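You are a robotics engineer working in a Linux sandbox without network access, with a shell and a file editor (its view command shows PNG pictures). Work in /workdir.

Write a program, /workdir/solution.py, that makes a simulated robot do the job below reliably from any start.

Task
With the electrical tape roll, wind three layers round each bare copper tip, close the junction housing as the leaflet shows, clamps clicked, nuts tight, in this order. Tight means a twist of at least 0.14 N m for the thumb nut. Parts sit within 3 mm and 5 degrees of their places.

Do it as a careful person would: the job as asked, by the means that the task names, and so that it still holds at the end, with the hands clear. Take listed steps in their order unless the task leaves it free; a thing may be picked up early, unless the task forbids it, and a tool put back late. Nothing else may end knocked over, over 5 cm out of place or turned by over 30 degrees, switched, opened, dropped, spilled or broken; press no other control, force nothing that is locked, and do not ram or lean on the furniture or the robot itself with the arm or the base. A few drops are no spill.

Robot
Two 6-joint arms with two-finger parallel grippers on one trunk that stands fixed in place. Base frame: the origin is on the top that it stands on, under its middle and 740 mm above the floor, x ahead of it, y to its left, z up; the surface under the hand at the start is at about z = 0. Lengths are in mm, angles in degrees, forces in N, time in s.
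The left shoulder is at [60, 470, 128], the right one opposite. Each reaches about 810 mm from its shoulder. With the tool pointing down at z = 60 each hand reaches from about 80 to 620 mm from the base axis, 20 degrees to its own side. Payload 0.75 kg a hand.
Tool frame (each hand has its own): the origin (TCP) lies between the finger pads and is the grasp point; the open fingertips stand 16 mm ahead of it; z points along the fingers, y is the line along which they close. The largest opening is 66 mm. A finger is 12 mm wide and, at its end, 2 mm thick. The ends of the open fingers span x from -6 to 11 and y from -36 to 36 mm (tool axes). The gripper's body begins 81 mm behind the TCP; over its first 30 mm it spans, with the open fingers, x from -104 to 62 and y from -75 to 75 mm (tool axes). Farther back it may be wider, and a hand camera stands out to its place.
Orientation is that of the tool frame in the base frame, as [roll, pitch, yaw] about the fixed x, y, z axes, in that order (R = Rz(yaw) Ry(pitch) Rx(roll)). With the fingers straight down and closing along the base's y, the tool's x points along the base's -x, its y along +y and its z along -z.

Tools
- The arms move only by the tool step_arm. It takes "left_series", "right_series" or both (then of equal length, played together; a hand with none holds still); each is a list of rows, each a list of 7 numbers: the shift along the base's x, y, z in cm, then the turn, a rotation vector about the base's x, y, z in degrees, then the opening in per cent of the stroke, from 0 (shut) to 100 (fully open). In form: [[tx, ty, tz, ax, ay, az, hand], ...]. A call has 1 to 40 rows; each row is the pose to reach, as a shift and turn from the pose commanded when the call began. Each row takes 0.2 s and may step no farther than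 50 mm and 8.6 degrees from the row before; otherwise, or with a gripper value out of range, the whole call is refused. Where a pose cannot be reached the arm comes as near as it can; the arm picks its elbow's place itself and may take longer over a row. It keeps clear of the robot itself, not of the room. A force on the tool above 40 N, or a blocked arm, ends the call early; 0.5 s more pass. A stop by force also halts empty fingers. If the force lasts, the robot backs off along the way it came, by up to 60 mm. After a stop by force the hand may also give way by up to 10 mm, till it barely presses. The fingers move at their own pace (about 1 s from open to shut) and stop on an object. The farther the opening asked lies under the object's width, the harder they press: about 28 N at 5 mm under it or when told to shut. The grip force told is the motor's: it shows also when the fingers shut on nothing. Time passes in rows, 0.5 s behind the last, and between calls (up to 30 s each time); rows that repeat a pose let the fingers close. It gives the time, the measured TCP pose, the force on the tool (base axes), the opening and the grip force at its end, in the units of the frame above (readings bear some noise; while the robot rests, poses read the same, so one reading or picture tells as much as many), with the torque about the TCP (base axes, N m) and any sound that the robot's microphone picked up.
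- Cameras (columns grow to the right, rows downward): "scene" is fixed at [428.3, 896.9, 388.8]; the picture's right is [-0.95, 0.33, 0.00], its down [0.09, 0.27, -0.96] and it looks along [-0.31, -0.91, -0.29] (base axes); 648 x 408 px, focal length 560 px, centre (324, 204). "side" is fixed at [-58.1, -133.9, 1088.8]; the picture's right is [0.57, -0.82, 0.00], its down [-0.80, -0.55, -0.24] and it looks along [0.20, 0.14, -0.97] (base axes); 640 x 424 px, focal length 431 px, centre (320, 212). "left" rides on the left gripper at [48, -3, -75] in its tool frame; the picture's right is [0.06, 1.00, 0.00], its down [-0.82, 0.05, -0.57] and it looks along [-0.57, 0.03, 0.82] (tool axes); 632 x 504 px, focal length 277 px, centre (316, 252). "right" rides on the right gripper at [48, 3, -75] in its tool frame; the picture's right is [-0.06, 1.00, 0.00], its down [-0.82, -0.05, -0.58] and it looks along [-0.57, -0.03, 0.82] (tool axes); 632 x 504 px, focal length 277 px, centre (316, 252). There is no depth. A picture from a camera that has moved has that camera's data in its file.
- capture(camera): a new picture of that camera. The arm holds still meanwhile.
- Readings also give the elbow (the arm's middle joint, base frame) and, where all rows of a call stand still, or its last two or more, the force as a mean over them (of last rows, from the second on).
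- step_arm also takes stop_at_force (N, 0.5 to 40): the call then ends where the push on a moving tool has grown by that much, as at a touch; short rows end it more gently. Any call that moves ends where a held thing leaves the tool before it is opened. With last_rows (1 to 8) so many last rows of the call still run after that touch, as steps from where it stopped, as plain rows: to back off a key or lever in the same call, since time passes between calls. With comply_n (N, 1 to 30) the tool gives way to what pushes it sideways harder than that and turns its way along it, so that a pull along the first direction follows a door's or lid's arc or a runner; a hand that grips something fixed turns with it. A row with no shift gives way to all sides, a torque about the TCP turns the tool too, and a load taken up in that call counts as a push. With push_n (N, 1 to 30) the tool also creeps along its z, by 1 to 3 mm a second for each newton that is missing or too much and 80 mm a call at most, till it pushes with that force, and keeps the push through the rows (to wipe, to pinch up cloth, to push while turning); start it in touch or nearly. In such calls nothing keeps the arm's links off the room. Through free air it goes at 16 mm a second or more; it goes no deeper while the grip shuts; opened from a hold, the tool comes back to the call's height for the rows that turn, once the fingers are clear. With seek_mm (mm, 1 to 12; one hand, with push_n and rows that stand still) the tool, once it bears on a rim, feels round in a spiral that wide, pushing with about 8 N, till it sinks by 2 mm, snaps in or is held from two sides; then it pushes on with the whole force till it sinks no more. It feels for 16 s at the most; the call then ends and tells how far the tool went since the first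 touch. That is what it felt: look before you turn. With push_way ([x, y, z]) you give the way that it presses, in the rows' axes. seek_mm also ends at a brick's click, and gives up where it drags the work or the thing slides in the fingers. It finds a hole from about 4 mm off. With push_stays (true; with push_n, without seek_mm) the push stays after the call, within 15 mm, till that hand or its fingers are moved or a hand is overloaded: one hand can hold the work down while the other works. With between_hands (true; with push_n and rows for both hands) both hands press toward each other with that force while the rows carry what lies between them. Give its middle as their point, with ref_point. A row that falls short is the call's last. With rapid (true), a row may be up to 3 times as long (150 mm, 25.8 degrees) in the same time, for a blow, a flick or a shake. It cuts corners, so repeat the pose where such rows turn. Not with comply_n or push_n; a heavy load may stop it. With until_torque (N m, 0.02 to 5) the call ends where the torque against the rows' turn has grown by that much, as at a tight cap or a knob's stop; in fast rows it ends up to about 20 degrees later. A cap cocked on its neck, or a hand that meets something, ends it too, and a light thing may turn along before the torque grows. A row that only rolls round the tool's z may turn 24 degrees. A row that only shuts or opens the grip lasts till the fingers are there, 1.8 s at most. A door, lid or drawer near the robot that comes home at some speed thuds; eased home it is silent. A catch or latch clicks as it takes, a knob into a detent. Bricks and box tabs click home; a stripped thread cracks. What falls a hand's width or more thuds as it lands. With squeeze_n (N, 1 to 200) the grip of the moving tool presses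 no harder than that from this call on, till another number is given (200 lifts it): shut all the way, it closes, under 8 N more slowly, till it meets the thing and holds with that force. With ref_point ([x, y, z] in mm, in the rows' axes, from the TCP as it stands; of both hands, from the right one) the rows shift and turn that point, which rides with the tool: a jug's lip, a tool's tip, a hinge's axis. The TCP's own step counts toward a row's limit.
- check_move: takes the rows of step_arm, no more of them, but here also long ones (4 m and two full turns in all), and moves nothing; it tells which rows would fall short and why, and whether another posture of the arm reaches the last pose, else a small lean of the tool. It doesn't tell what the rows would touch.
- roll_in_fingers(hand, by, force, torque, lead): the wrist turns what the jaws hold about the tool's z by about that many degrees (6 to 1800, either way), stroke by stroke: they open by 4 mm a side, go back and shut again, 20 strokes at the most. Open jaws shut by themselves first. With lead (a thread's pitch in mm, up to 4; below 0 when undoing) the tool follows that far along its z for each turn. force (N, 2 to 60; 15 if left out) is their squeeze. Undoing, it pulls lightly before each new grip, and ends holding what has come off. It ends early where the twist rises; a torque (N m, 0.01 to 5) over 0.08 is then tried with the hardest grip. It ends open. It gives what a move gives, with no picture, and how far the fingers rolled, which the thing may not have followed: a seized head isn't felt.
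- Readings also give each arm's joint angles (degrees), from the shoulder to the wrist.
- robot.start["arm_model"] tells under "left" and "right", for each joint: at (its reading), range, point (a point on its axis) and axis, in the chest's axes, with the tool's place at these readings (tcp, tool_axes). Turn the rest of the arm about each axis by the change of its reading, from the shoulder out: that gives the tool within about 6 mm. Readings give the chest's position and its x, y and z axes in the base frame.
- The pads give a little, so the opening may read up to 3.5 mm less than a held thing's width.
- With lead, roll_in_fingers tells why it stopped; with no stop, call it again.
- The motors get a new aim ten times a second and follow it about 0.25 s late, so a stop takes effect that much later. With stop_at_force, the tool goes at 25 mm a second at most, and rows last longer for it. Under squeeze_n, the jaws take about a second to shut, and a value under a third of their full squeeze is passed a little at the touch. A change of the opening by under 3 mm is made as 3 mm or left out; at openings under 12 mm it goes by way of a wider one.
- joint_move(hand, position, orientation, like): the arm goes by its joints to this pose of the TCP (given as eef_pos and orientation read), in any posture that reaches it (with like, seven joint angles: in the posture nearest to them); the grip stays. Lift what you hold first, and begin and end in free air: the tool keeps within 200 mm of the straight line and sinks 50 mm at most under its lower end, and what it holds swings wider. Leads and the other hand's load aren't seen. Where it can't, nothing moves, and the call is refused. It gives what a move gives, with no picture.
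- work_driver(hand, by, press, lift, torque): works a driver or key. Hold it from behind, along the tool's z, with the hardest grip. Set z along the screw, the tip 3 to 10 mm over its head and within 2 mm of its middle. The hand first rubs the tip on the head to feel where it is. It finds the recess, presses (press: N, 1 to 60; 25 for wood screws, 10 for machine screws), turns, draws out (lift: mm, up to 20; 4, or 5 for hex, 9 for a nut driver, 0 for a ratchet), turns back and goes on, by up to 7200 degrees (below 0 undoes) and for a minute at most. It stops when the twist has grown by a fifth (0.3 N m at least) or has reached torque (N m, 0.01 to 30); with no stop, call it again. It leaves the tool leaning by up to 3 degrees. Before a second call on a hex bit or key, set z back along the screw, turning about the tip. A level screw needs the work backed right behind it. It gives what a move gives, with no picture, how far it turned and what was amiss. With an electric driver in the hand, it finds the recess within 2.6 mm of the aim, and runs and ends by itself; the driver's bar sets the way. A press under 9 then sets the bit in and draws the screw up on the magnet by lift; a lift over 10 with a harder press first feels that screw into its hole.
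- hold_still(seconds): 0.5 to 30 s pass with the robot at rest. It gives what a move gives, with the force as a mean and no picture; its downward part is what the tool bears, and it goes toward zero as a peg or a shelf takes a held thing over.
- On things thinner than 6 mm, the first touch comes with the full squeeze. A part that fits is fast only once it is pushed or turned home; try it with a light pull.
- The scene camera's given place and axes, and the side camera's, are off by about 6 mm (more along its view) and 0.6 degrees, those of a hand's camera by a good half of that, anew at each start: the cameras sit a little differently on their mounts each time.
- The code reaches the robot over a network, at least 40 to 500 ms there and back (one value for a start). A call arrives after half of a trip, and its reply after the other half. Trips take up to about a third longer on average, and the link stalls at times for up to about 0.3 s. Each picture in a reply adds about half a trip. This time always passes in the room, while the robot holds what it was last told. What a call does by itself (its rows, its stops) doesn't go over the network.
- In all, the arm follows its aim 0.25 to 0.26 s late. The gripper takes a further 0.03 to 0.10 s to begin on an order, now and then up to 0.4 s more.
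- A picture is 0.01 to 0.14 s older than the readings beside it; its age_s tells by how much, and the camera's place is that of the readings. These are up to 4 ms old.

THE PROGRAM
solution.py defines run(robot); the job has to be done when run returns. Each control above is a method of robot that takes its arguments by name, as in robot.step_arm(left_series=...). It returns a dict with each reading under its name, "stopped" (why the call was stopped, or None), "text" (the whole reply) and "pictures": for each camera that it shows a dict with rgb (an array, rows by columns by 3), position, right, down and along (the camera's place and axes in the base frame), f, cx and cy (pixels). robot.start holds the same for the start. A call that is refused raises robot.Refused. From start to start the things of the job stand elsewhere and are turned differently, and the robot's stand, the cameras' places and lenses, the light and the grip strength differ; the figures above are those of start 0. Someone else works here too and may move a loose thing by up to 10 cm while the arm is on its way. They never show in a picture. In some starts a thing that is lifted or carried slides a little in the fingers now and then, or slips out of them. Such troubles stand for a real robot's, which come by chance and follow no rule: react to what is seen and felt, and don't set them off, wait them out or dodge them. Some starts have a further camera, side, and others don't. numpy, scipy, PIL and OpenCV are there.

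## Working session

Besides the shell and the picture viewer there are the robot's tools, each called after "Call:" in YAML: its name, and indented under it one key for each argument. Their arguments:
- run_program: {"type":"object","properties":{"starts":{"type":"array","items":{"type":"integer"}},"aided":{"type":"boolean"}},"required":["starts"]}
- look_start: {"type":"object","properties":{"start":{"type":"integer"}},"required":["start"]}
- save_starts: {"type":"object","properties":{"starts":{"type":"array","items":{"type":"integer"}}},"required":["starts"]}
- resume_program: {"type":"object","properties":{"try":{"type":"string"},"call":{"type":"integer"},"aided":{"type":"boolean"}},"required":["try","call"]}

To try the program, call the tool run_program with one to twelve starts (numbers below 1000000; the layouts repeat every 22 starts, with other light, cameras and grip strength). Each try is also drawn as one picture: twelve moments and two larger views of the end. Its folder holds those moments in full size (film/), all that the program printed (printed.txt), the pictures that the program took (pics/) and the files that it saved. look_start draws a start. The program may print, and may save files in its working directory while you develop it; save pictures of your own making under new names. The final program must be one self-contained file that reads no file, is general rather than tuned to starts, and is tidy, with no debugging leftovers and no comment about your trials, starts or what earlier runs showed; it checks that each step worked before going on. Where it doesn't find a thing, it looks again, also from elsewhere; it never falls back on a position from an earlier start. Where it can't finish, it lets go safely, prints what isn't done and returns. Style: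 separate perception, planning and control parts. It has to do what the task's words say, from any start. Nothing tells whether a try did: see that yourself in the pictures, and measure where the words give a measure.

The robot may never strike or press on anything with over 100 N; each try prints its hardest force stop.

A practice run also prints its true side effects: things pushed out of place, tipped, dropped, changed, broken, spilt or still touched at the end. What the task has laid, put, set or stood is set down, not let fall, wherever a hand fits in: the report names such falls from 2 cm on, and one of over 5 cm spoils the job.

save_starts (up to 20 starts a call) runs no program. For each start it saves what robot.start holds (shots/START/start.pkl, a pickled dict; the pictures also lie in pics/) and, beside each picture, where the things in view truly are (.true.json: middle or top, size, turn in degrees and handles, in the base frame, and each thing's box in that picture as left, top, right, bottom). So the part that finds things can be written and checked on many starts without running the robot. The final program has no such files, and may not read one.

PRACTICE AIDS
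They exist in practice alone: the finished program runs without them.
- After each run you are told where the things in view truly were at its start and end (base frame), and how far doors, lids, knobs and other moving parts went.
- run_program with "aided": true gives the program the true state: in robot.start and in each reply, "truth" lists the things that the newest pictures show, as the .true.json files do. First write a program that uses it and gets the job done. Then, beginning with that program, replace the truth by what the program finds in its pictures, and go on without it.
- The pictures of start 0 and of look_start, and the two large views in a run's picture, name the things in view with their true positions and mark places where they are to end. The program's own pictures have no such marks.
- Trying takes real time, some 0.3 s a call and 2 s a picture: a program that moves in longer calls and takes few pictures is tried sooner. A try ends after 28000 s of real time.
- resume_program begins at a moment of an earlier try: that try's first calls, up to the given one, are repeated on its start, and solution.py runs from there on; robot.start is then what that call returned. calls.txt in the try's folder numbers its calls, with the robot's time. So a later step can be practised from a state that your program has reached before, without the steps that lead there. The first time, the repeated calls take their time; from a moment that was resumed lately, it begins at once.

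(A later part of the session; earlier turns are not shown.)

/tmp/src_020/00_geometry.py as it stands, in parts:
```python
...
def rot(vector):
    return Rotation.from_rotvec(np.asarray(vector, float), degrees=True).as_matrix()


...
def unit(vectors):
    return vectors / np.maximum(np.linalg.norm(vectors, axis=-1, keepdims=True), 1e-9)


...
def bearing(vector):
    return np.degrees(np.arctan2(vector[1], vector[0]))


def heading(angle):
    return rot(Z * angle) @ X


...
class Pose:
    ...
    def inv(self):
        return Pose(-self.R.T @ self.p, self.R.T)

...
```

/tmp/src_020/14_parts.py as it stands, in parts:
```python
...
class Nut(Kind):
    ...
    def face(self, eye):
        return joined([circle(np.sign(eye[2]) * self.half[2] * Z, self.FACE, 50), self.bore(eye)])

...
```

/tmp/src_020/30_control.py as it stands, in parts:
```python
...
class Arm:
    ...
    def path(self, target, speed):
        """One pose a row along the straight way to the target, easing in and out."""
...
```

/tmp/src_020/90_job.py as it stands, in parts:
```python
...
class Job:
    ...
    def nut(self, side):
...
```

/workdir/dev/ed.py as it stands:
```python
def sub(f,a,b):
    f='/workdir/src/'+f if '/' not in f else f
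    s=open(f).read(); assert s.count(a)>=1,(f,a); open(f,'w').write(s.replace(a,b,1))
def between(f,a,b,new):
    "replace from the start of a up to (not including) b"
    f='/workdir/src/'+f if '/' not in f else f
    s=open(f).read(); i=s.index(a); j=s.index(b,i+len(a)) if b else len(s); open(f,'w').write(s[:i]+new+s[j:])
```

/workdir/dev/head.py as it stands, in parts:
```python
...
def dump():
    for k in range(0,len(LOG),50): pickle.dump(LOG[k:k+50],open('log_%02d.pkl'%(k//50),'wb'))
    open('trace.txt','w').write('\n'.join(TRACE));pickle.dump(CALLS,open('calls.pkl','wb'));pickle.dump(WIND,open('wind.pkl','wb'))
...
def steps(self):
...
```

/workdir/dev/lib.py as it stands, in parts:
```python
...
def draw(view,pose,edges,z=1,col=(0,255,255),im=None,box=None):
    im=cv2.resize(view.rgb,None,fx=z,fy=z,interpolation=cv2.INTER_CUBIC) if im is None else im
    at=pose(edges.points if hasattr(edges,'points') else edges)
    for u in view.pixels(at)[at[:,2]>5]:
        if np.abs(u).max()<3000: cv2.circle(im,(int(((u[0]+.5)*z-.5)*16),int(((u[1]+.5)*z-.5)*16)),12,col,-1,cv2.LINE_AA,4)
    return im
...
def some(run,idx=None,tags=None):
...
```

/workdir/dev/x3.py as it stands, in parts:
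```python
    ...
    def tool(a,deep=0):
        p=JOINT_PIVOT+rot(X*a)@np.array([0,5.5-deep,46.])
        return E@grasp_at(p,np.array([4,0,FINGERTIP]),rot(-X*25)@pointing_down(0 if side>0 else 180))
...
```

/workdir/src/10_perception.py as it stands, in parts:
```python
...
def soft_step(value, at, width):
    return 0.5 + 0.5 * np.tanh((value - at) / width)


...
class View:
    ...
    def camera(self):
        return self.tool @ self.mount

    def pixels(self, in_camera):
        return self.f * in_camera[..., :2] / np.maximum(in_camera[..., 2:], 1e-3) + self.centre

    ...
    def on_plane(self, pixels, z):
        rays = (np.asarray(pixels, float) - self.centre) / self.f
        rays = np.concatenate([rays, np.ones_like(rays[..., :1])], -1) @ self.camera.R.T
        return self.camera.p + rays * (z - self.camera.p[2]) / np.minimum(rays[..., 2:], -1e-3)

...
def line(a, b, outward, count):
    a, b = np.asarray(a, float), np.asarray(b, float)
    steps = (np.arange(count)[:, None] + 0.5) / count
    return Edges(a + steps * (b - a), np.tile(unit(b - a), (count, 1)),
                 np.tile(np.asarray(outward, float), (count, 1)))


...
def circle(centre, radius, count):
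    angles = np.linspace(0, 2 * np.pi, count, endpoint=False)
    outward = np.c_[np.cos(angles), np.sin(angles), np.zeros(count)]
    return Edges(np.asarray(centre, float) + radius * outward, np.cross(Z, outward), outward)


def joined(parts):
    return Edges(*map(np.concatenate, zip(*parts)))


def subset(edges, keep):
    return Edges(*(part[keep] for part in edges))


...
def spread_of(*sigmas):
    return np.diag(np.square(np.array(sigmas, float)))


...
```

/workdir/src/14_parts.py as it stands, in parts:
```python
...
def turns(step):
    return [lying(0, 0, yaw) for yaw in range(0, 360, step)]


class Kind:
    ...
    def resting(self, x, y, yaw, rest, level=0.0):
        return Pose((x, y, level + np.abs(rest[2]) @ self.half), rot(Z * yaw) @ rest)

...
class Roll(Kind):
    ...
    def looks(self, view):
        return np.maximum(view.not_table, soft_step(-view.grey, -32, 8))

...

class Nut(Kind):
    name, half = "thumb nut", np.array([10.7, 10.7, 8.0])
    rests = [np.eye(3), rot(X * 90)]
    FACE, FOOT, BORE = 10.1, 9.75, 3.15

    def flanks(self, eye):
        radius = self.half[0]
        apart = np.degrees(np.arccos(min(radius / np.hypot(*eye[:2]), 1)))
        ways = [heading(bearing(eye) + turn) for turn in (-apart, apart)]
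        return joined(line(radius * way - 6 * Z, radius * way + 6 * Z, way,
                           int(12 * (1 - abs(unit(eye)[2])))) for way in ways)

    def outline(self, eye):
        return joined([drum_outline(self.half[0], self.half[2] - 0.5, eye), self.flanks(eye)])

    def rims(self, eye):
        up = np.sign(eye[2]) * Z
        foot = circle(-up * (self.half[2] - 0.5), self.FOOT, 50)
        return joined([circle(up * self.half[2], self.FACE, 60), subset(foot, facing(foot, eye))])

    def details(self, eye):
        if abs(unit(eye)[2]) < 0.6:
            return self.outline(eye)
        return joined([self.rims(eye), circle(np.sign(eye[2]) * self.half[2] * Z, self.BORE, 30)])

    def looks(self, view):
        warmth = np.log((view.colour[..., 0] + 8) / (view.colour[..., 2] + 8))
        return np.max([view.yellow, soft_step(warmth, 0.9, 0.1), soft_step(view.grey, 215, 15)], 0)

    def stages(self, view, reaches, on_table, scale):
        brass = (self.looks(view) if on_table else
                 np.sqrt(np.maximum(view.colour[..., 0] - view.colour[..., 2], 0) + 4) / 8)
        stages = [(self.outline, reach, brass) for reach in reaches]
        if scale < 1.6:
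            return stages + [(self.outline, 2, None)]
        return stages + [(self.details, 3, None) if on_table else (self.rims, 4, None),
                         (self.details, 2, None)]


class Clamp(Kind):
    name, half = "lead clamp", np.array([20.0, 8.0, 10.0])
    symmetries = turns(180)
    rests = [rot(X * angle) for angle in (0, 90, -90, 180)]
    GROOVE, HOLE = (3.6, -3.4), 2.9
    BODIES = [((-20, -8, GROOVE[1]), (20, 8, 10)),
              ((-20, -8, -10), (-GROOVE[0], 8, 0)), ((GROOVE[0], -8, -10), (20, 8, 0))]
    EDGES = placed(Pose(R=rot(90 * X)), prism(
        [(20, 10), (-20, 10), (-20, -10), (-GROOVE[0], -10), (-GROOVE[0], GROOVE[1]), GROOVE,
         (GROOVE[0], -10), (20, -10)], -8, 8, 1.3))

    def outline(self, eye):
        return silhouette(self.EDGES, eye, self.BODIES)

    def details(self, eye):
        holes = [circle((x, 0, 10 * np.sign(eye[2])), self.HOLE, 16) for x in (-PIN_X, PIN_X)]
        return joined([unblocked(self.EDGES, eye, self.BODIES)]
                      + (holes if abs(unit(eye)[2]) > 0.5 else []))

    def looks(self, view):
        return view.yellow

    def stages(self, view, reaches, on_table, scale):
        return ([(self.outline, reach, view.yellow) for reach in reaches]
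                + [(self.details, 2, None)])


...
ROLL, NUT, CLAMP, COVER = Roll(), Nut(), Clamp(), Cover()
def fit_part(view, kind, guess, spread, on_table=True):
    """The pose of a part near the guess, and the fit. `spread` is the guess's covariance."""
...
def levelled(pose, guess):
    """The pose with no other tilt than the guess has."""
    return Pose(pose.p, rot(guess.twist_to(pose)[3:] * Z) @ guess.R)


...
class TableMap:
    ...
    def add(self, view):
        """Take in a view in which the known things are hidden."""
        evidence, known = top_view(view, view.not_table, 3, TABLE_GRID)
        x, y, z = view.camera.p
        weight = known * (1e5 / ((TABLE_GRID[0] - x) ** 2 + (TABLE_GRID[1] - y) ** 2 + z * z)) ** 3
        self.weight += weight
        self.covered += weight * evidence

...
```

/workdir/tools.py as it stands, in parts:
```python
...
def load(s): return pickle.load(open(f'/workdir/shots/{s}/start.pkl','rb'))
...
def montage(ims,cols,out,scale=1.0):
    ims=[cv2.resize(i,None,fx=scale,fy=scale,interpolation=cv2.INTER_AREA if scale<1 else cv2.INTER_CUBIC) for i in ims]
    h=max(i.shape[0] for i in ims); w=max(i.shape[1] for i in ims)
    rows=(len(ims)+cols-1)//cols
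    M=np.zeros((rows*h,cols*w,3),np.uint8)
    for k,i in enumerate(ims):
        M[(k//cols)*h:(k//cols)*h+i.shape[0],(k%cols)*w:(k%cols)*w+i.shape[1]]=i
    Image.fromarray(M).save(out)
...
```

```bash
cd /workdir && grep -B14 -A8 "passed its limit at 56" runs/021_start60/trace.txt | cut -c1-150; grep -B2 "passed its limit" runs/021_start60/trace.txt | cut -c1-110 | tail -22
```

```text
  . 600.4 r travel<pick 12 [ 137.8 -222.5   61.6] F [0.6 4.5 0. ] g 36.1 
#123 r track<pick [ 137.8 -222.5   61.6] t 600.4
   fit thumb nut  [  2.1   3.3 -11.8  -0.4  -0.1   1.2] 0.62 70
  . 602.3 r pick<fetch 6 [ 139.3 -220.3   30.3] F [-1.1  1.2  3.1] g 36.1 
#124 r track<pick [ 139.3 -220.3   30.3] t 602.3
   fit thumb nut  [-0.   0.6  1.6  0.4 -0.  -0. ] 0.60 67
  . 603.9 r pick<fetch 4 [ 139.1 -220.3   17. ] F [ 0.2 -2.4 12.2] g 36.1 
  . 604.8 r pick<fetch 2 [ 139.3 -220.3   17. ] F [-1.8 -6.4 13.7] g 35.9 
  . 605.8 r pick<fetch 2 [ 139.3 -220.3   16.9] F [ -2.1 -10.7  19. ] g 35.9 
  . 606.8 r pick<fetch 2 [ 139.3 -220.3   16.9] F [-3.2 -9.7 21.7] g 35.9 
  . 607.8 r pick<fetch 2 [ 139.3 -220.3   16.9] F [ -1.1 -11.3  21.9] g 35.9 
  . 608.8 r pick<fetch 2 [ 139.4 -220.3   16.9] F [ -4.  -14.9  25.8] g 35.9 
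  . 609.7 r pick<fetch 2 [ 139.5 -220.3   16.9] F [ -4.7 -13.8  29.9] g 35.9 
  . 610.7 r pick<fetch 2 [ 139.5 -220.3   16.9] F [ -4.4 -13.6  29.8] g 35.9 
  >> 611.8 r stopped in row 3 (right hand): the force on the tool passed its limit at 56 N (the readings are from after the stop); the commanded pose 
  . 612.6 r settle<pick 5 [ 139.2 -220.7   17.1] F [-0.9 -2.6  1. ] g 36.1 
  >> 614.1 r stopped in row 5 (right hand): the force on the tool passed its limit at 50 N (the readings are from after the stop); the commanded pose 
  . 614.9 r settle<pick 6 [ 139.4 -220.6   17. ] F [-0.7 -0.7  4.5] g 36.1 
  . 616.4 r grip<pick 5 [ 138.7 -220.5   17. ] F [-0.3  0.3  1.2] g 19.6 {'squeeze_n': 200}
  . 618.0 r pick<fetch 5 [ 139.6 -219.6   41.7] F [ 0.1 -1.1 -3.6] g 19.6 
#125 r look_at_held<pick [ 139.6 -219.6   41.7] t 618.0
   fit thumb nut off [ 0.9  0.2  0.9  6.7 -1.9  0. ] 0.50 44
   fit thumb nut off [-1.3 -4.1  7.2 -1.   1.4 -0.1] 0.37 31
  . 610.7 r pick<fetch 2 [ 139.5 -220.3   16.9] F [ -4.4 -13.6  29.8] g 35.9 
  >> 611.8 r stopped in row 3 (right hand): the force on the tool passed its limit at 56 N (the readings are f
  . 612.6 r settle<pick 5 [ 139.2 -220.7   17.1] F [-0.9 -2.6  1. ] g 36.1 
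  >> 614.1 r stopped in row 5 (right hand): the force on the tool passed its limit at 50 N (the readings are f
--
  . 1143.3 r pick<fetch 2 [ 139.3 -221.9   17.1] F [ -3.8 -13.   28.6] g 36.3 
  . 1144.3 r pick<fetch 2 [ 139.3 -221.8   17.1] F [ -3.4 -17.2  34.1] g 36.3 
  >> 1145.5 r stopped in row 3 (right hand): the force on the tool passed its limit at 52 N (the readings are 
  . 1146.2 r settle<pick 5 [ 138.6 -223.    17.1] F [-0.3 -2.7 -0.5] g 36.1 
  >> 1147.8 r stopped in row 5 (right hand): the force on the tool passed its limit at 46 N (the readings are 
--
  . 1306.0 r pick<fetch 2 [ 139.3 -222.    17. ] F [ -5.4 -14.6  33. ] g 35.4 
  . 1307.0 r pick<fetch 2 [ 139.3 -222.    17. ] F [ -6.1 -15.3  33.7] g 35.4 
  >> 1307.9 r stopped in row 2 (right hand): the force on the tool passed its limit at 43 N (the readings are 
  . 1308.7 r settle<pick 5 [ 138.7 -222.2   17.2] F [-1.6 -2.6 -0.3] g 36.1 
  >> 1310.2 r stopped in row 5 (right hand): the force on the tool passed its limit at 53 N (the readings are 
--
  . 1462.8 r pick<fetch 2 [ 139.6 -223.2   16.8] F [ -4.  -12.5  27.7] g 35.6 
  . 1463.8 r pick<fetch 2 [ 139.7 -223.3   16.7] F [ -5.6 -12.9  27.8] g 35.6 
  >> 1465.0 r stopped in row 3 (right hand): the force on the tool passed its limit at 51 N (the readings are 
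  . 1465.7 r settle<pick 5 [ 139.3 -223.4   16.9] F [-0.6 -3.1  1.6] g 36.1 
  >> 1467.4 r stopped in row 6 (right hand): the force on the tool passed its limit at 43 N (the readings are 
```

```bash
cd /workdir && cat > /tmp/c.py <<'E'
exec(open('/workdir/dev/lib.py').read())
ims=[]
for run,idx in (('021_start60',(52,74,123,132,148,216)),('021_start63',(27,46)),('021_start64',(26,54)),('021_start65',(23,)),('021_start61',(49,))):
    for v in some(run,idx):
        n,p,R=v.d['parts'][0][:3];c=Pose(p,R);u=v.pixels(p).astype(int);z=4
        print(run[-2:],v.i,[(t['centre'],t['tilt']) for t in v.d['truth'] if 'nut' in t['name']])
        for k in(1,2):
            im=draw(v,c,NUT.details(c.inv().p),z) if k==1 else cv2.resize(v.rgb if k==0 else np.dstack([(NUT.looks(v)*255).astype(np.uint8)]*3),None,fx=z,fy=z,interpolation=cv2.INTER_CUBIC)
            ims.append(im[max(0,u[1]-40)*z:(u[1]+40)*z,(u[0]-40)*z:(u[0]+40)*z])
montage(ims,6,'/tmp/c.png',.75)
E
python /tmp/c.py
```

```text
60 52 []
60 74 []
60 123 []
60 132 []
60 148 []
60 216 []
63 27 [([298.0, 0.0, 10.0], 90), ([195.0, -272.0, 8.0], 0)]
63 46 [([298.0, 0.0, 10.0], 90), ([195.0, -272.0, 8.0], 0)]
64 26 [([243.0, -418.0, 8.0], 0), ([305.0, 42.0, 10.0], 90)]
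64 54 [([180.0, -36.0, 65.0], 0), ([305.0, 42.0, 10.0], 90)]
65 23 [([266.0, -256.0, 8.0], 0), ([64.0, -204.0, 8.0], 0)]
61 49 [([341.0, -119.0, 10.0], 90), ([299.0, 4.0, 10.0], 90)]
```

View /tmp/c.png

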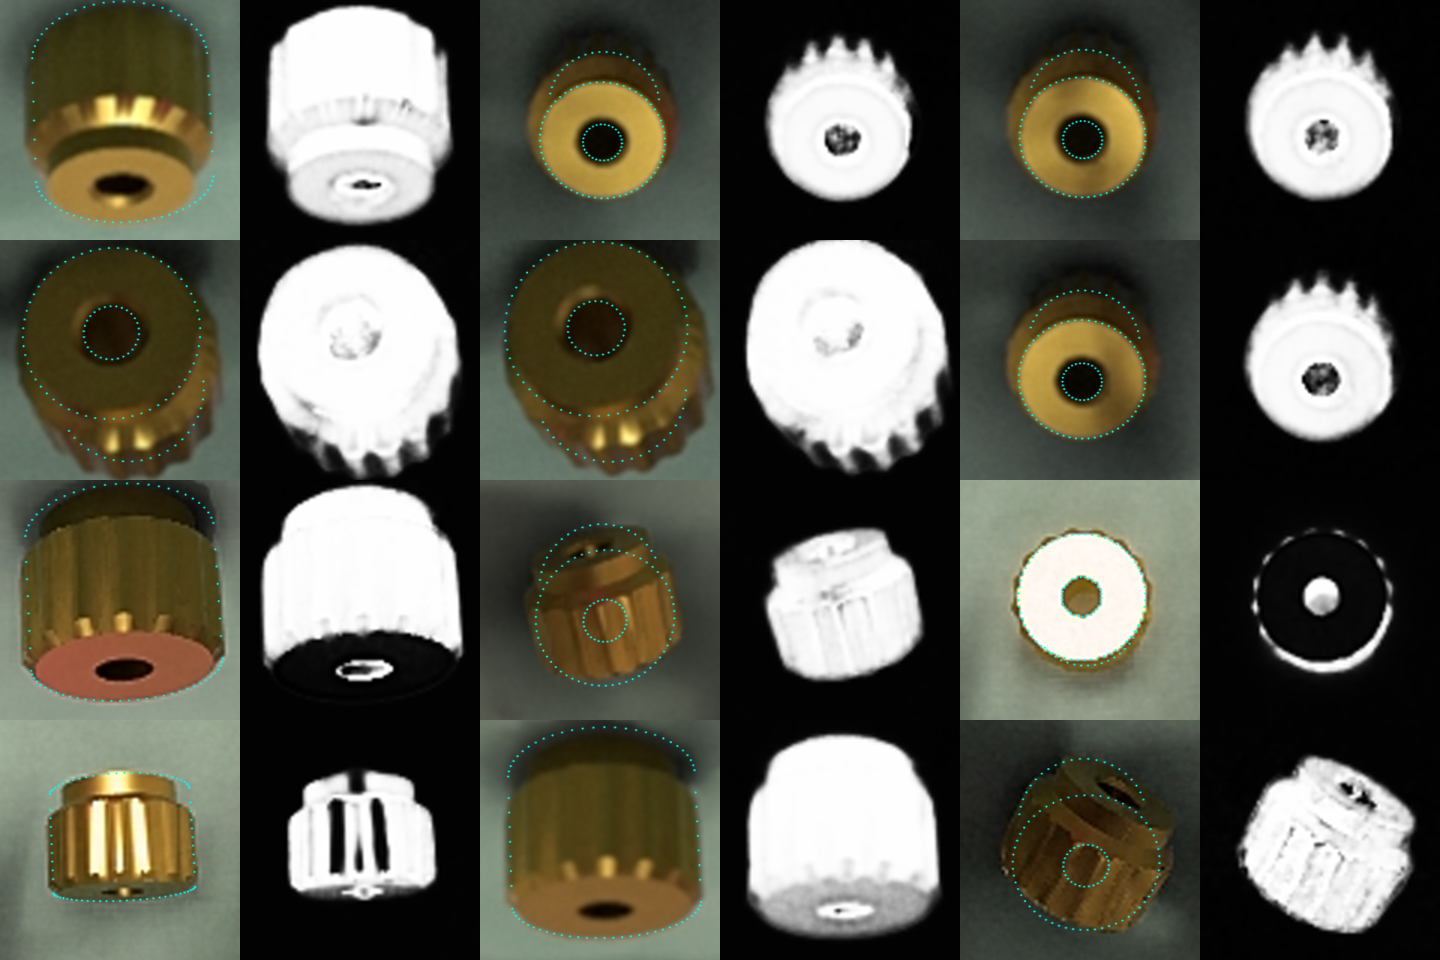

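```bash
cd /workdir && grep -B3 "left the tool" runs/021_start60/trace.txt | cut -c1-120; grep -A1 "left the tool" runs/021_start60/trace.txt | grep "  \. " | cut -c1-100; python - <<'E'
import sys; sys.path.insert(0,'dev')
from ed import *
between('14_parts.py','class Nut(Kind):','class Clamp(Kind):','''class Nut(Kind):
    name, half = "thumb nut", np.array([10.7, 10.7, 8.0])
    symmetries = turns(15)
    rests = [rot(X * angle) for angle in (0, 90, -90, 180)]
    BORE = 3.15
    # From the plain collar underneath over the ribbed grip to the face.
    HEIGHTS, RADII = (-8.0, -5.3, -3.9, 7.0, 8.0), (8.2, 8.2, 10.8, 10.8, 10.1)

    def in_the_way(self, edges, eye, steps):
        """Whether the nut is met at one of these steps along the edges' lines of sight."""
        points = edges.points + steps[:, None, None] * unit(eye - edges.points)
        radii = np.interp(points[..., 2], self.HEIGHTS, self.RADII, 0, 0)
        return (np.hypot(points[..., 0], points[..., 1]) < radii - 0.1).any(0)

    def ring(self, index):
        ring = circle(Z * self.HEIGHTS[index], self.RADII[index], 60)
        return ring._replace(outward=ring.outward + Z * np.sign(self.HEIGHTS[index]))

    def flanks(self, eye):
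        radius, low, high = self.RADII[2], *self.HEIGHTS[2:4]
        apart = np.degrees(np.arccos(min(radius / np.hypot(*eye[:2]), 1)))
        ways = [heading(bearing(eye) + turn) for turn in (-apart, apart)]
        return joined(line(radius * way + Z * low, radius * way + Z * high, way,
                           int(12 * (1 - abs(unit(eye)[2])))) for way in ways)

    def outline(self, eye, rings=(0, 2, 3, 4)):
        edges = joined([self.flanks(eye), *map(self.ring, rings)])
        return subset(edges, ~self.in_the_way(edges, eye, np.arange(-20, 20, 0.7)))

    def details(self, eye):
        near, others = (4, (0, 2)) if eye[2] > 0 else (0, (2, 3, 4))
        if abs(unit(eye - Z * self.HEIGHTS[near])[2]) < 0.3:
            return self.outline(eye)
        return joined([self.ring(near), circle(Z * self.HEIGHTS[near], self.BORE, 30),
                       self.outline(eye, others)])

    def looks(self, view):
        warmth = np.log((view.colour[..., 0] + 8) / (view.colour[..., 2] + 8))
        glare = soft_step(np.maximum(view.grey + 30, view.rgb[..., 0]), 240, 10)
        return np.max([view.yellow, soft_step(warmth, 0.9, 0.1), glare], 0)

    def stages(self, view, reaches, on_table, scale):
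        brass = (self.looks(view) if on_table else
                 np.sqrt(np.maximum(view.colour[..., 0] - view.colour[..., 2], 0) + 4) / 8)
        stages = [(self.outline, reach, brass) for reach in reaches]
        if scale < 1.6:
            return stages + [(self.outline, 2, None)]
        return stages + [(self.details, reach, None) for reach in (4, 2)]


''')
E
cat > /tmp/a.py <<'E'
__name__='x'
exec(open('/workdir/dev/nut.py').read())
np.set_printoptions(precision=2)
V=[]
for d in sorted(glob.glob('/workdir/runs/021*')):
    seen=set()
    for v in some(d[-11:],tags=('track',)):
        if not v.d['parts'] or 'nut' not in v.d['parts'][0][0]: continue
        n,cp,cR,g,sp,ot=v.d['parts'][0];g=Pose(*g)
        key=(*(g.p[:2]/20).round(),round(v.tool.p[2]/15),round(v.tool.yaw/30),round(v.tool.R[2,2],1))
        if key in seen or g.p[2]>15: continue
        seen.add(key)
        c=v.on_plane(v.pixels(cp),9);R=[]
        for r,yaw in [(0,0),(3,0)]+[(1,y) for y in range(0,360,30)]:
            gg=NUT.resting(*c[:2],yaw,NUT.rests[r]);q,f=fit_part(v,NUT,gg,spread_of(4,4,2,.7,.7,10));R.append((f.support,r,levelled(q,gg),f))
        b=max(R,key=lambda x:x[0]);v.best=b[2];v.name=d[-2:]+':%d'%v.i;v.r=b[1];V.append(v)
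        print(v.name,'ULxD'[b[1]],*['%.2f'%max(x[0] for x in R if x[1]==r) for r in(0,1,3)],'z%.1f'%b[3].x[2],end=' | ')
pickle.dump([(v.name,v.best.p,v.best.R,v.r) for v in V],open('/tmp/nutv.pkl','wb'))
ims=[]
for v in [v for v in V if v.r or v.tool.R[2,2]>-.9][::2][:24]:
    c=v.camera.inv()@v.best;u=v.pixels(c.p).astype(int);z=4
    ims.append(draw(v,c,NUT.details(c.inv().p),z)[max(0,u[1]-42)*z:(u[1]+42)*z,(u[0]-42)*z:(u[0]+42)*z])
montage(ims,6,'/tmp/c.png',.75)
E
python /tmp/a.py
```

```text
#24 r look_at_held<pick [ 267.2 -313.9   46.7] t 96.0
   fit thumb nut off [-0.   0.3  0.2 -0.6  0.   0. ] 0.79 31
   fit thumb nut off [ 0.5  3.8 -0.6  2.1  0.  -0. ] 0.80 32
  >> 99.2 r stopped in row 9 (right hand): the held thing left the tool; the commanded pose is now the measured one
--
#39 r look_at_held<pick [ 173.7 -263.8   44.1] t 157.8
   fit thumb nut off [-0.2 -0.1 -0.5 -1.7  3.1  0. ] 0.94 74
   fit thumb nut off [-0.3 -0.2 -0.7 -1.8  3.9  0.1] 1.00 78
  >> 161.1 r stopped in row 9 (right hand): the held thing left the tool; the commanded pose is now the measured one
  . 100.0 r travel<set_down 40 [ 264.4 -285.9   54.3] F [-0.9 -0.6 -1.1] g 0.0 
  . 161.8 r travel<set_down 31 [ 191.8 -222.3   61.8] F [ 0.  -0.2 -0.5] g 0.0 
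60:22 U 0.78 0.46 0.39 z3.3 | 60:23 U 0.74 0.45 0.53 z3.9 | 60:37 U 0.83 0.36 0.49 z0.9 | 60:38 U 0.81 0.43 0.39 z1.4 | 60:52 L 0.44 0.49 0.36 z3.0 | 60:53 L 0.29 0.74 0.32 z1.7 | 60:72 L 0.43 0.86 0.41 z1.7 | 60:74 U 0.63 0.58 0.25 z-0.6 | 60:75 L 0.40 0.55 0.34 z-5.6 | 60:123 U 0.64 0.51 0.27 z-0.1 | 60:124 U 0.52 0.48 0.31 z-0.0 | 60:131 L 0.33 0.48 0.38 z1.9 | 60:132 L 0.40 0.52 0.32 z0.6 | 60:147 L 0.29 0.56 0.30 z1.2 | 60:148 L 0.44 0.53 0.51 z-0.0 | 60:194 L 0.49 0.59 0.34 z-1.9 | 60:195 L 0.55 0.57 0.42 z-1.6 | 60:216 U 0.65 0.53 0.46 z-0.1 | 60:217 L 0.46 0.50 0.44 z-1.6 | 61:22 U 0.85 0.46 0.38 z0.7 | 61:23 U 0.78 0.35 0.43 z1.1 | 61:26 U 0.85 0.40 0.43 z1.7 | 61:27 U 0.84 0.42 0.37 z1.2 | 61:48 L 0.49 0.70 0.31 z-0.2 | 61:49 L 0.40 0.70 0.42 z2.1 | 61:70 L 0.39 0.75 0.38 z1.3 | 61:71 L 0.27 0.82 0.36 z2.2 | 61:117 L 0.38 0.63 0.34 z0.5 | 61:207 L 0.29 0.89 0.48 z1.7 | 61:208 L 0.26 0.82 0.31 z2.1 | 61:211 U 0.90 0.74 0.42 z1.2 | 61:212 U 0.88 0.49 0.44 z1.6 | 62:22 U 0.73 0.43 0.29 z1.0 | 62:23 U 0.86 0.52 0.32 z0.8 | 62:26 U 0.80 0.45 0.10 z4.2 | 62:27 U 0.80 0.58 0.24 z4.1 | 62:48 L 0.28 0.71 0.42 z1.6 | 62:50 L 0.41 0.81 0.41 z1.5 | 63:22 U 0.80 0.40 0.42 z1.5 | 63:23 U 0.87 0.39 0.43 z1.3 | 63:26 U 0.85 0.50 0.22 z3.5 | 63:27 U 0.83 0.65 0.26 z3.1 | 63:46 L 0.31 0.72 0.35 z0.3 | 63:48 U 0.96 0.53 0.37 z0.4 | 63:49 U 0.95 0.55 0.29 z0.7 | 63:54 L 0.29 0.88 0.51 z-0.7 | 63:55 L 0.36 0.79 0.31 z-1.0 | 63:58 U 0.95 0.53 0.38 z0.4 | 63:59 U 0.90 0.45 0.31 z0.5 | 64:22 U 0.92 0.48 0.43 z1.3 | 64:23 U 0.92 0.47 0.29 z1.5 | 64:26 U 0.82 0.40 0.40 z1.4 | 64:45 U 0.92 0.52 0.36 z0.4 | 64:46 U 0.91 0.64 0.38 z0.4 | 64:51 L 0.37 0.86 0.42 z0.8 | 64:53 L 0.29 0.79 0.42 z1.3 | 64:54 L 0.29 0.79 0.38 z1.1 | 64:57 U 0.91 0.55 0.34 z-0.5 | 64:58 U 0.82 0.54 0.28 z-0.2 | 65:22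 U 0.79 0.37 0.16 z4.2 | 65:23 U 0.85 0.42 0.26 z4.2 | 65:26 U 0.82 0.42 0.48 z1.2 | 65:27 U 0.72 0.46 0.41 z1.0 | 65:48 L 0.33 0.66 0.41 z0.9 | 65:50 L 0.31 0.66 0.37 z1.8 | 65:94 L 0.33 0.66 0.39 z0.8 | 
```

View /tmp/c.png

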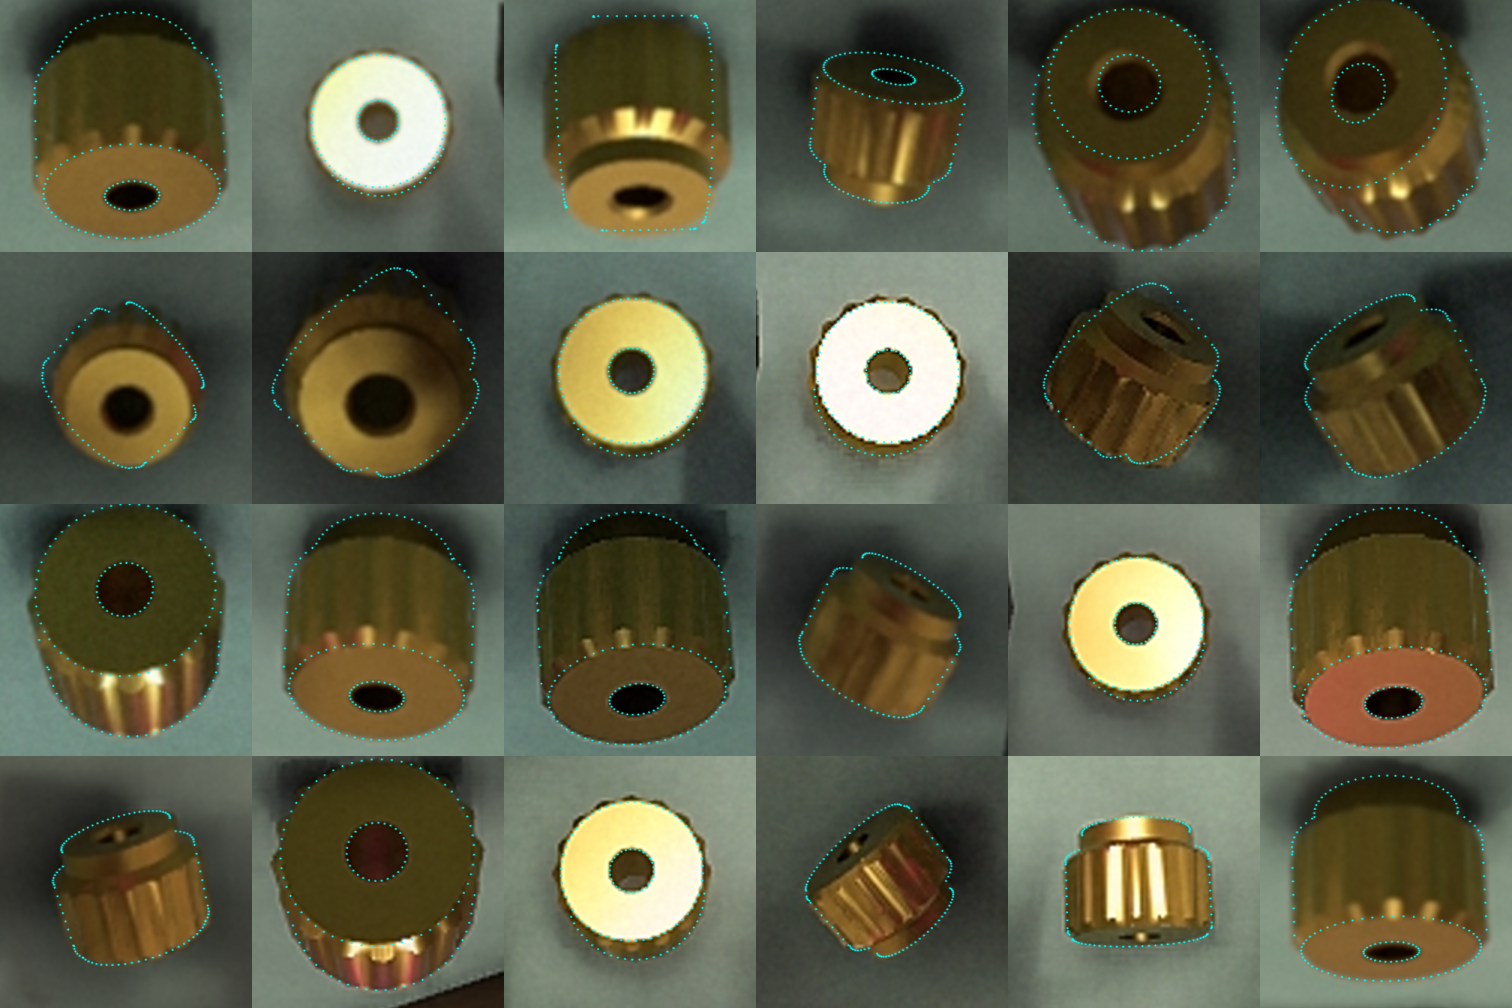

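```bash
cd /workdir && cat > /tmp/d.py <<'E'
exec(open('/workdir/dev/lib.py').read())
B={n:(Pose(p,R),r) for n,p,R,r in pickle.load(open('/tmp/nutv.pkl','rb'))}
V=[]
for s in range(60,66):
    for v in some('021_start%d'%s,[int(n[3:]) for n in B if n.startswith(str(s))]):
        v.best,v.r=B['%d:%d'%(s,v.i)]
        if s==60 and v.i in (52,74,75,123,124,131,132,147,148,194,195,216,217): v.r=3;v.best=NUT.resting(*v.best.p[:2],0,NUT.rests[3])
        v.lk=NUT.looks(v);V.append(v)
Nut.looks=lambda s,v:v.lk
V=[v for v in V if v.r==3]+[v for v in V if v.r==1][::2]+[v for v in V if v.r==0][::2]
def ev(P,show=False):
    Nut.HEIGHTS=(-8,P[0],P[1],P[2],8);Nut.RADII=(P[3],P[3],P[4],P[4],P[5]);Nut.BORE=P[6]
    S=np.array([(v.r,(f:=fit_part(v,NUT,v.best,spread_of(4,4,2,.7,.7,10))[1]).support,f.x[2]+v.best.p[2]) for v in V])
    if show: print([(r,S[S[:,0]==r,1].mean().round(2),S[S[:,0]==r,1].min().round(2),S[S[:,0]==r,2].mean().round(1)) for r in(0,1,3)])
    return S[:,1].mean()
P=np.array([-5.3,-3.9,7,8.8,10.8,10.1,3.15]);b=ev(P,True)
for k in(1,.5):
  for i,st in enumerate((0,.4,.4,.16,.14,.1,.1)):
    for sg in(1,-1):
        while st:
            Q=P.copy();Q[i]+=sg*st*k;e=ev(Q)
            if e<=b: break
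            P,b=Q,e
  print(P,b);ev(P,True)
E
time python /tmp/d.py
```

```text
[(0, np.float64(0.85), np.float64(0.75), np.float64(9.8)), (1, np.float64(0.78), np.float64(0.61), np.float64(10.9)), (3, np.float64(0.57), np.float64(0.33), np.float64(9.8))]
[-5.3  -3.5   7.4   8.8  11.08 10.    3.15] 0.7745544999794518
[(0, np.float64(0.89), np.float64(0.75), np.float64(10.2)), (1, np.float64(0.83), np.float64(0.69), np.float64(10.4)), (3, np.float64(0.58), np.float64(0.32), np.float64(9.8))]
[-5.3  -3.3   6.4   8.8  11.15 10.    3.15] 0.7984258478186054
[(0, np.float64(0.89), np.float64(0.76), np.float64(10.2)), (1, np.float64(0.88), np.float64(0.74), np.float64(10.8)), (3, np.float64(0.61), np.float64(0.42), np.float64(9.7))]
real	0m18.770s
user	0m18.318s
sys	0m0.612s
```

```bash
cd /workdir && python - <<'E'
s=open('/tmp/d.py').read()
exec(s[:s.index('P=np.array([-5.3')])
ev([-5.3,-3.3,6.6,8.8,11.05,10.05,3.15],True)
ims=[]
for v in [v for v in V if v.r==3][:12]:
    q,f=fit_part(v,NUT,v.best,spread_of(4,4,2,.7,.7,10));print(v.i,f.x,round(f.support,2))
    c=v.camera.inv()@q;u=v.pixels(c.p).astype(int);z=5
    v.rgb=(255*(v.rgb/255)**.6).astype(np.uint8)
    ims.append(draw(v,c,NUT.details(c.inv().p),z)[max(0,u[1]-44)*z:(u[1]+44)*z,(u[0]-44)*z:(u[0]+44)*z])
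montage(ims,4,'/tmp/c.png',.8)
E
```

```text
[(0, np.float64(0.89), np.float64(0.75), np.float64(10.1)), (1, np.float64(0.86), np.float64(0.69), np.float64(10.9)), (3, np.float64(0.61), np.float64(0.4), np.float64(9.9))]
52 [ 5.39  0.72  3.46  0.38 -0.29  0.16] 0.84
74 [-0.55 -0.73  1.37  0.18 -0.27  5.68] 0.62
75 [-0.74 -2.17  1.76  0.39 -0.18 -1.24] 0.62
123 [-0.24 -0.41  1.31  0.28 -0.3   4.43] 0.66
124 [ 0.12  0.02  1.09  0.53 -0.22  0.19] 0.65
131 [-4.36 -2.96  1.99 -0.11  0.31 -0.27] 0.4
132 [-3.55 -2.43  2.32 -0.3   0.18  0.88] 0.48
147 [-0.7   0.31  3.5  -0.56  0.28  0.81] 0.5
148 [-2.07 -1.27  3.   -0.44  0.08  1.05] 0.52
194 [ 0.65  0.59  1.66 -0.05 -0.29  2.81] 0.68
195 [-0.53 -0.24  1.28 -0.04 -0.16 -0.  ] 0.65
216 [-0.17 -0.46  1.27  0.43 -0.18  3.3 ] 0.7
```

View /tmp/c.png

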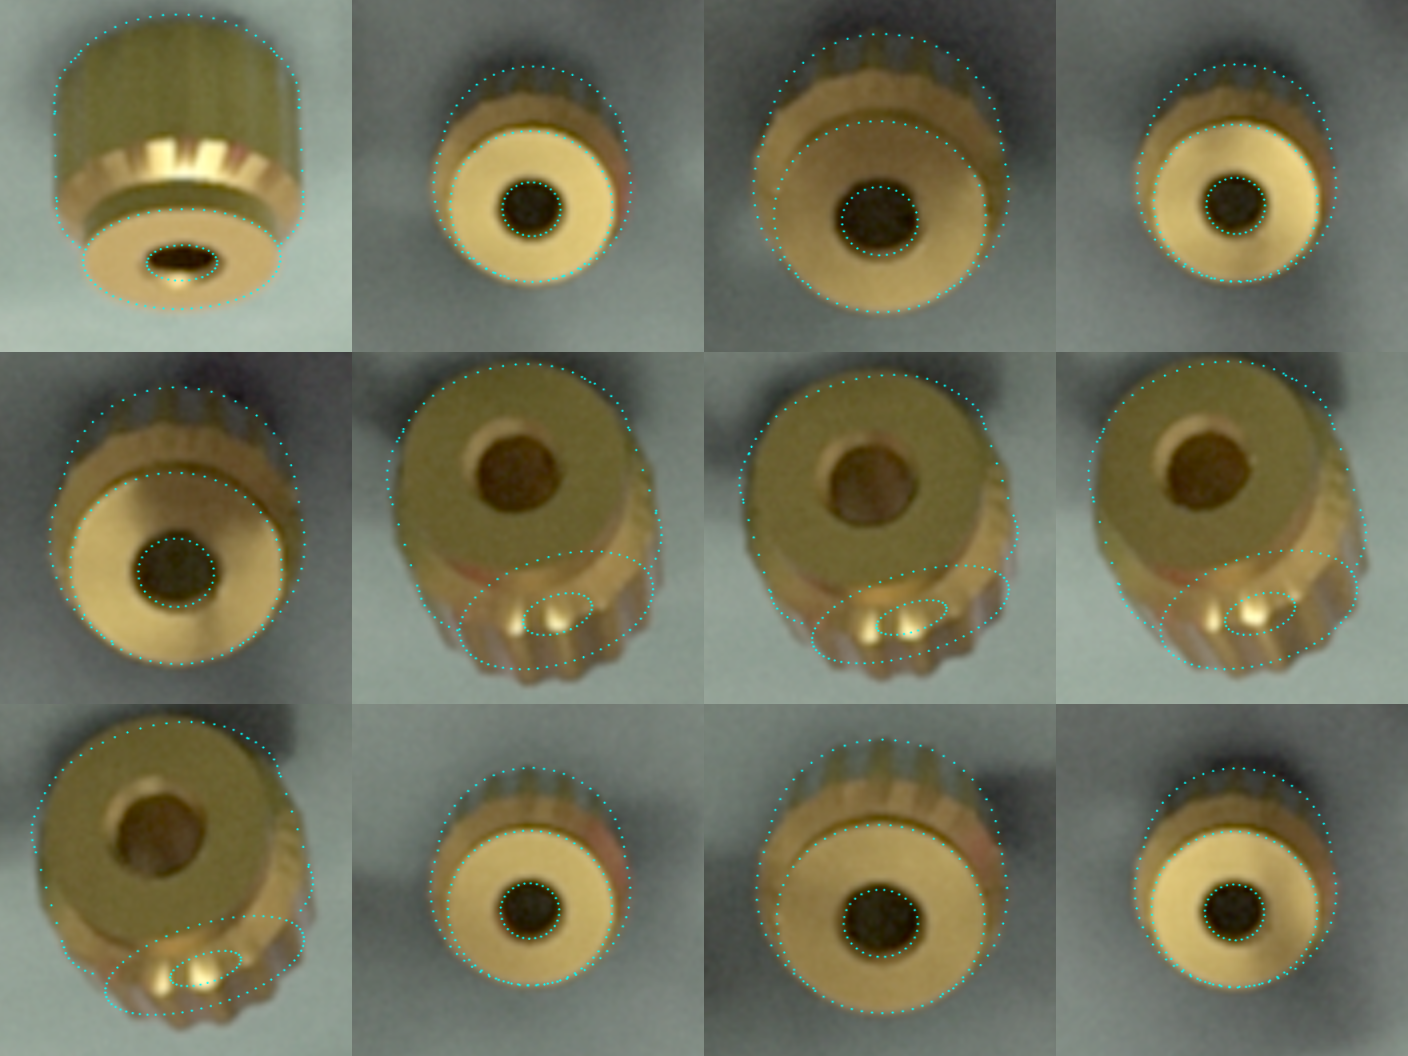

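```bash
cd /workdir && python - <<'E'
import sys; sys.path.insert(0,'dev')
from ed import *
sub('14_parts.py',"""    BORE = 3.15
""","""    RIBS = 11.05
""")
sub('14_parts.py',"radius, low, high = self.RADII[2], *self.HEIGHTS[2:4]","radius, low, high = self.RIBS, *self.HEIGHTS[2:4]")
sub('14_parts.py',"near, others = (4, (0, 2)) if eye[2] > 0 else (0, (2, 3, 4))","near, bore, others = (4, self.BORE, (0, 2)) if eye[2] > 0 else (0, self.MOUTH, (2, 3, 4))")
sub('14_parts.py',"circle(Z * self.HEIGHTS[near], self.BORE, 30)","circle(Z * self.HEIGHTS[near], bore, 30)")
sub('14_parts.py',"RIBS = 11.05","RIBS, BORE, MOUTH = 11.05, 3.15, 3.5")
s=open('/tmp/d.py').read()
s=s.replace("(52,74,75,123,124,131,132,147,148,194","(52,74,75,123,124,194").replace("Nut.BORE=P[6]","Nut.BORE,Nut.MOUTH,Nut.RIBS=P[6:]").replace("[-5.3,-3.9,7,8.8,10.8,10.1,3.15]","[-5.3,-3.4,6.8,8.9,10.8,10.05,3.15,3.5,11.05]").replace(".1,.1))",".1,.1,.14,.1))")
open('/tmp/d.py','w').write(s)
E
python /tmp/d.py
```

```text
[(0, np.float64(0.85), np.float64(0.73), np.float64(10.1)), (1, np.float64(0.78), np.float64(0.44), np.float64(11.4)), (3, np.float64(0.73), np.float64(0.55), np.float64(9.5))]
[-5.3  -3.8   6.8   8.74 10.94 10.05  3.15  3.78 11.25] 0.850460525875897
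[(0, np.float64(0.89), np.float64(0.77), np.float64(10.0)), (1, np.float64(0.82), np.float64(0.45), np.float64(10.8)), (3, np.float64(0.83), np.float64(0.75), np.float64(9.9))]
[-5.3  -3.8   7.    8.74 10.94 10.05  3.15  3.78 11.25] 0.8510156280547306
[(0, np.float64(0.88), np.float64(0.78), np.float64(10.0)), (1, np.float64(0.82), np.float64(0.46), np.float64(10.8)), (3, np.float64(0.83), np.float64(0.76), np.float64(9.8))]
```

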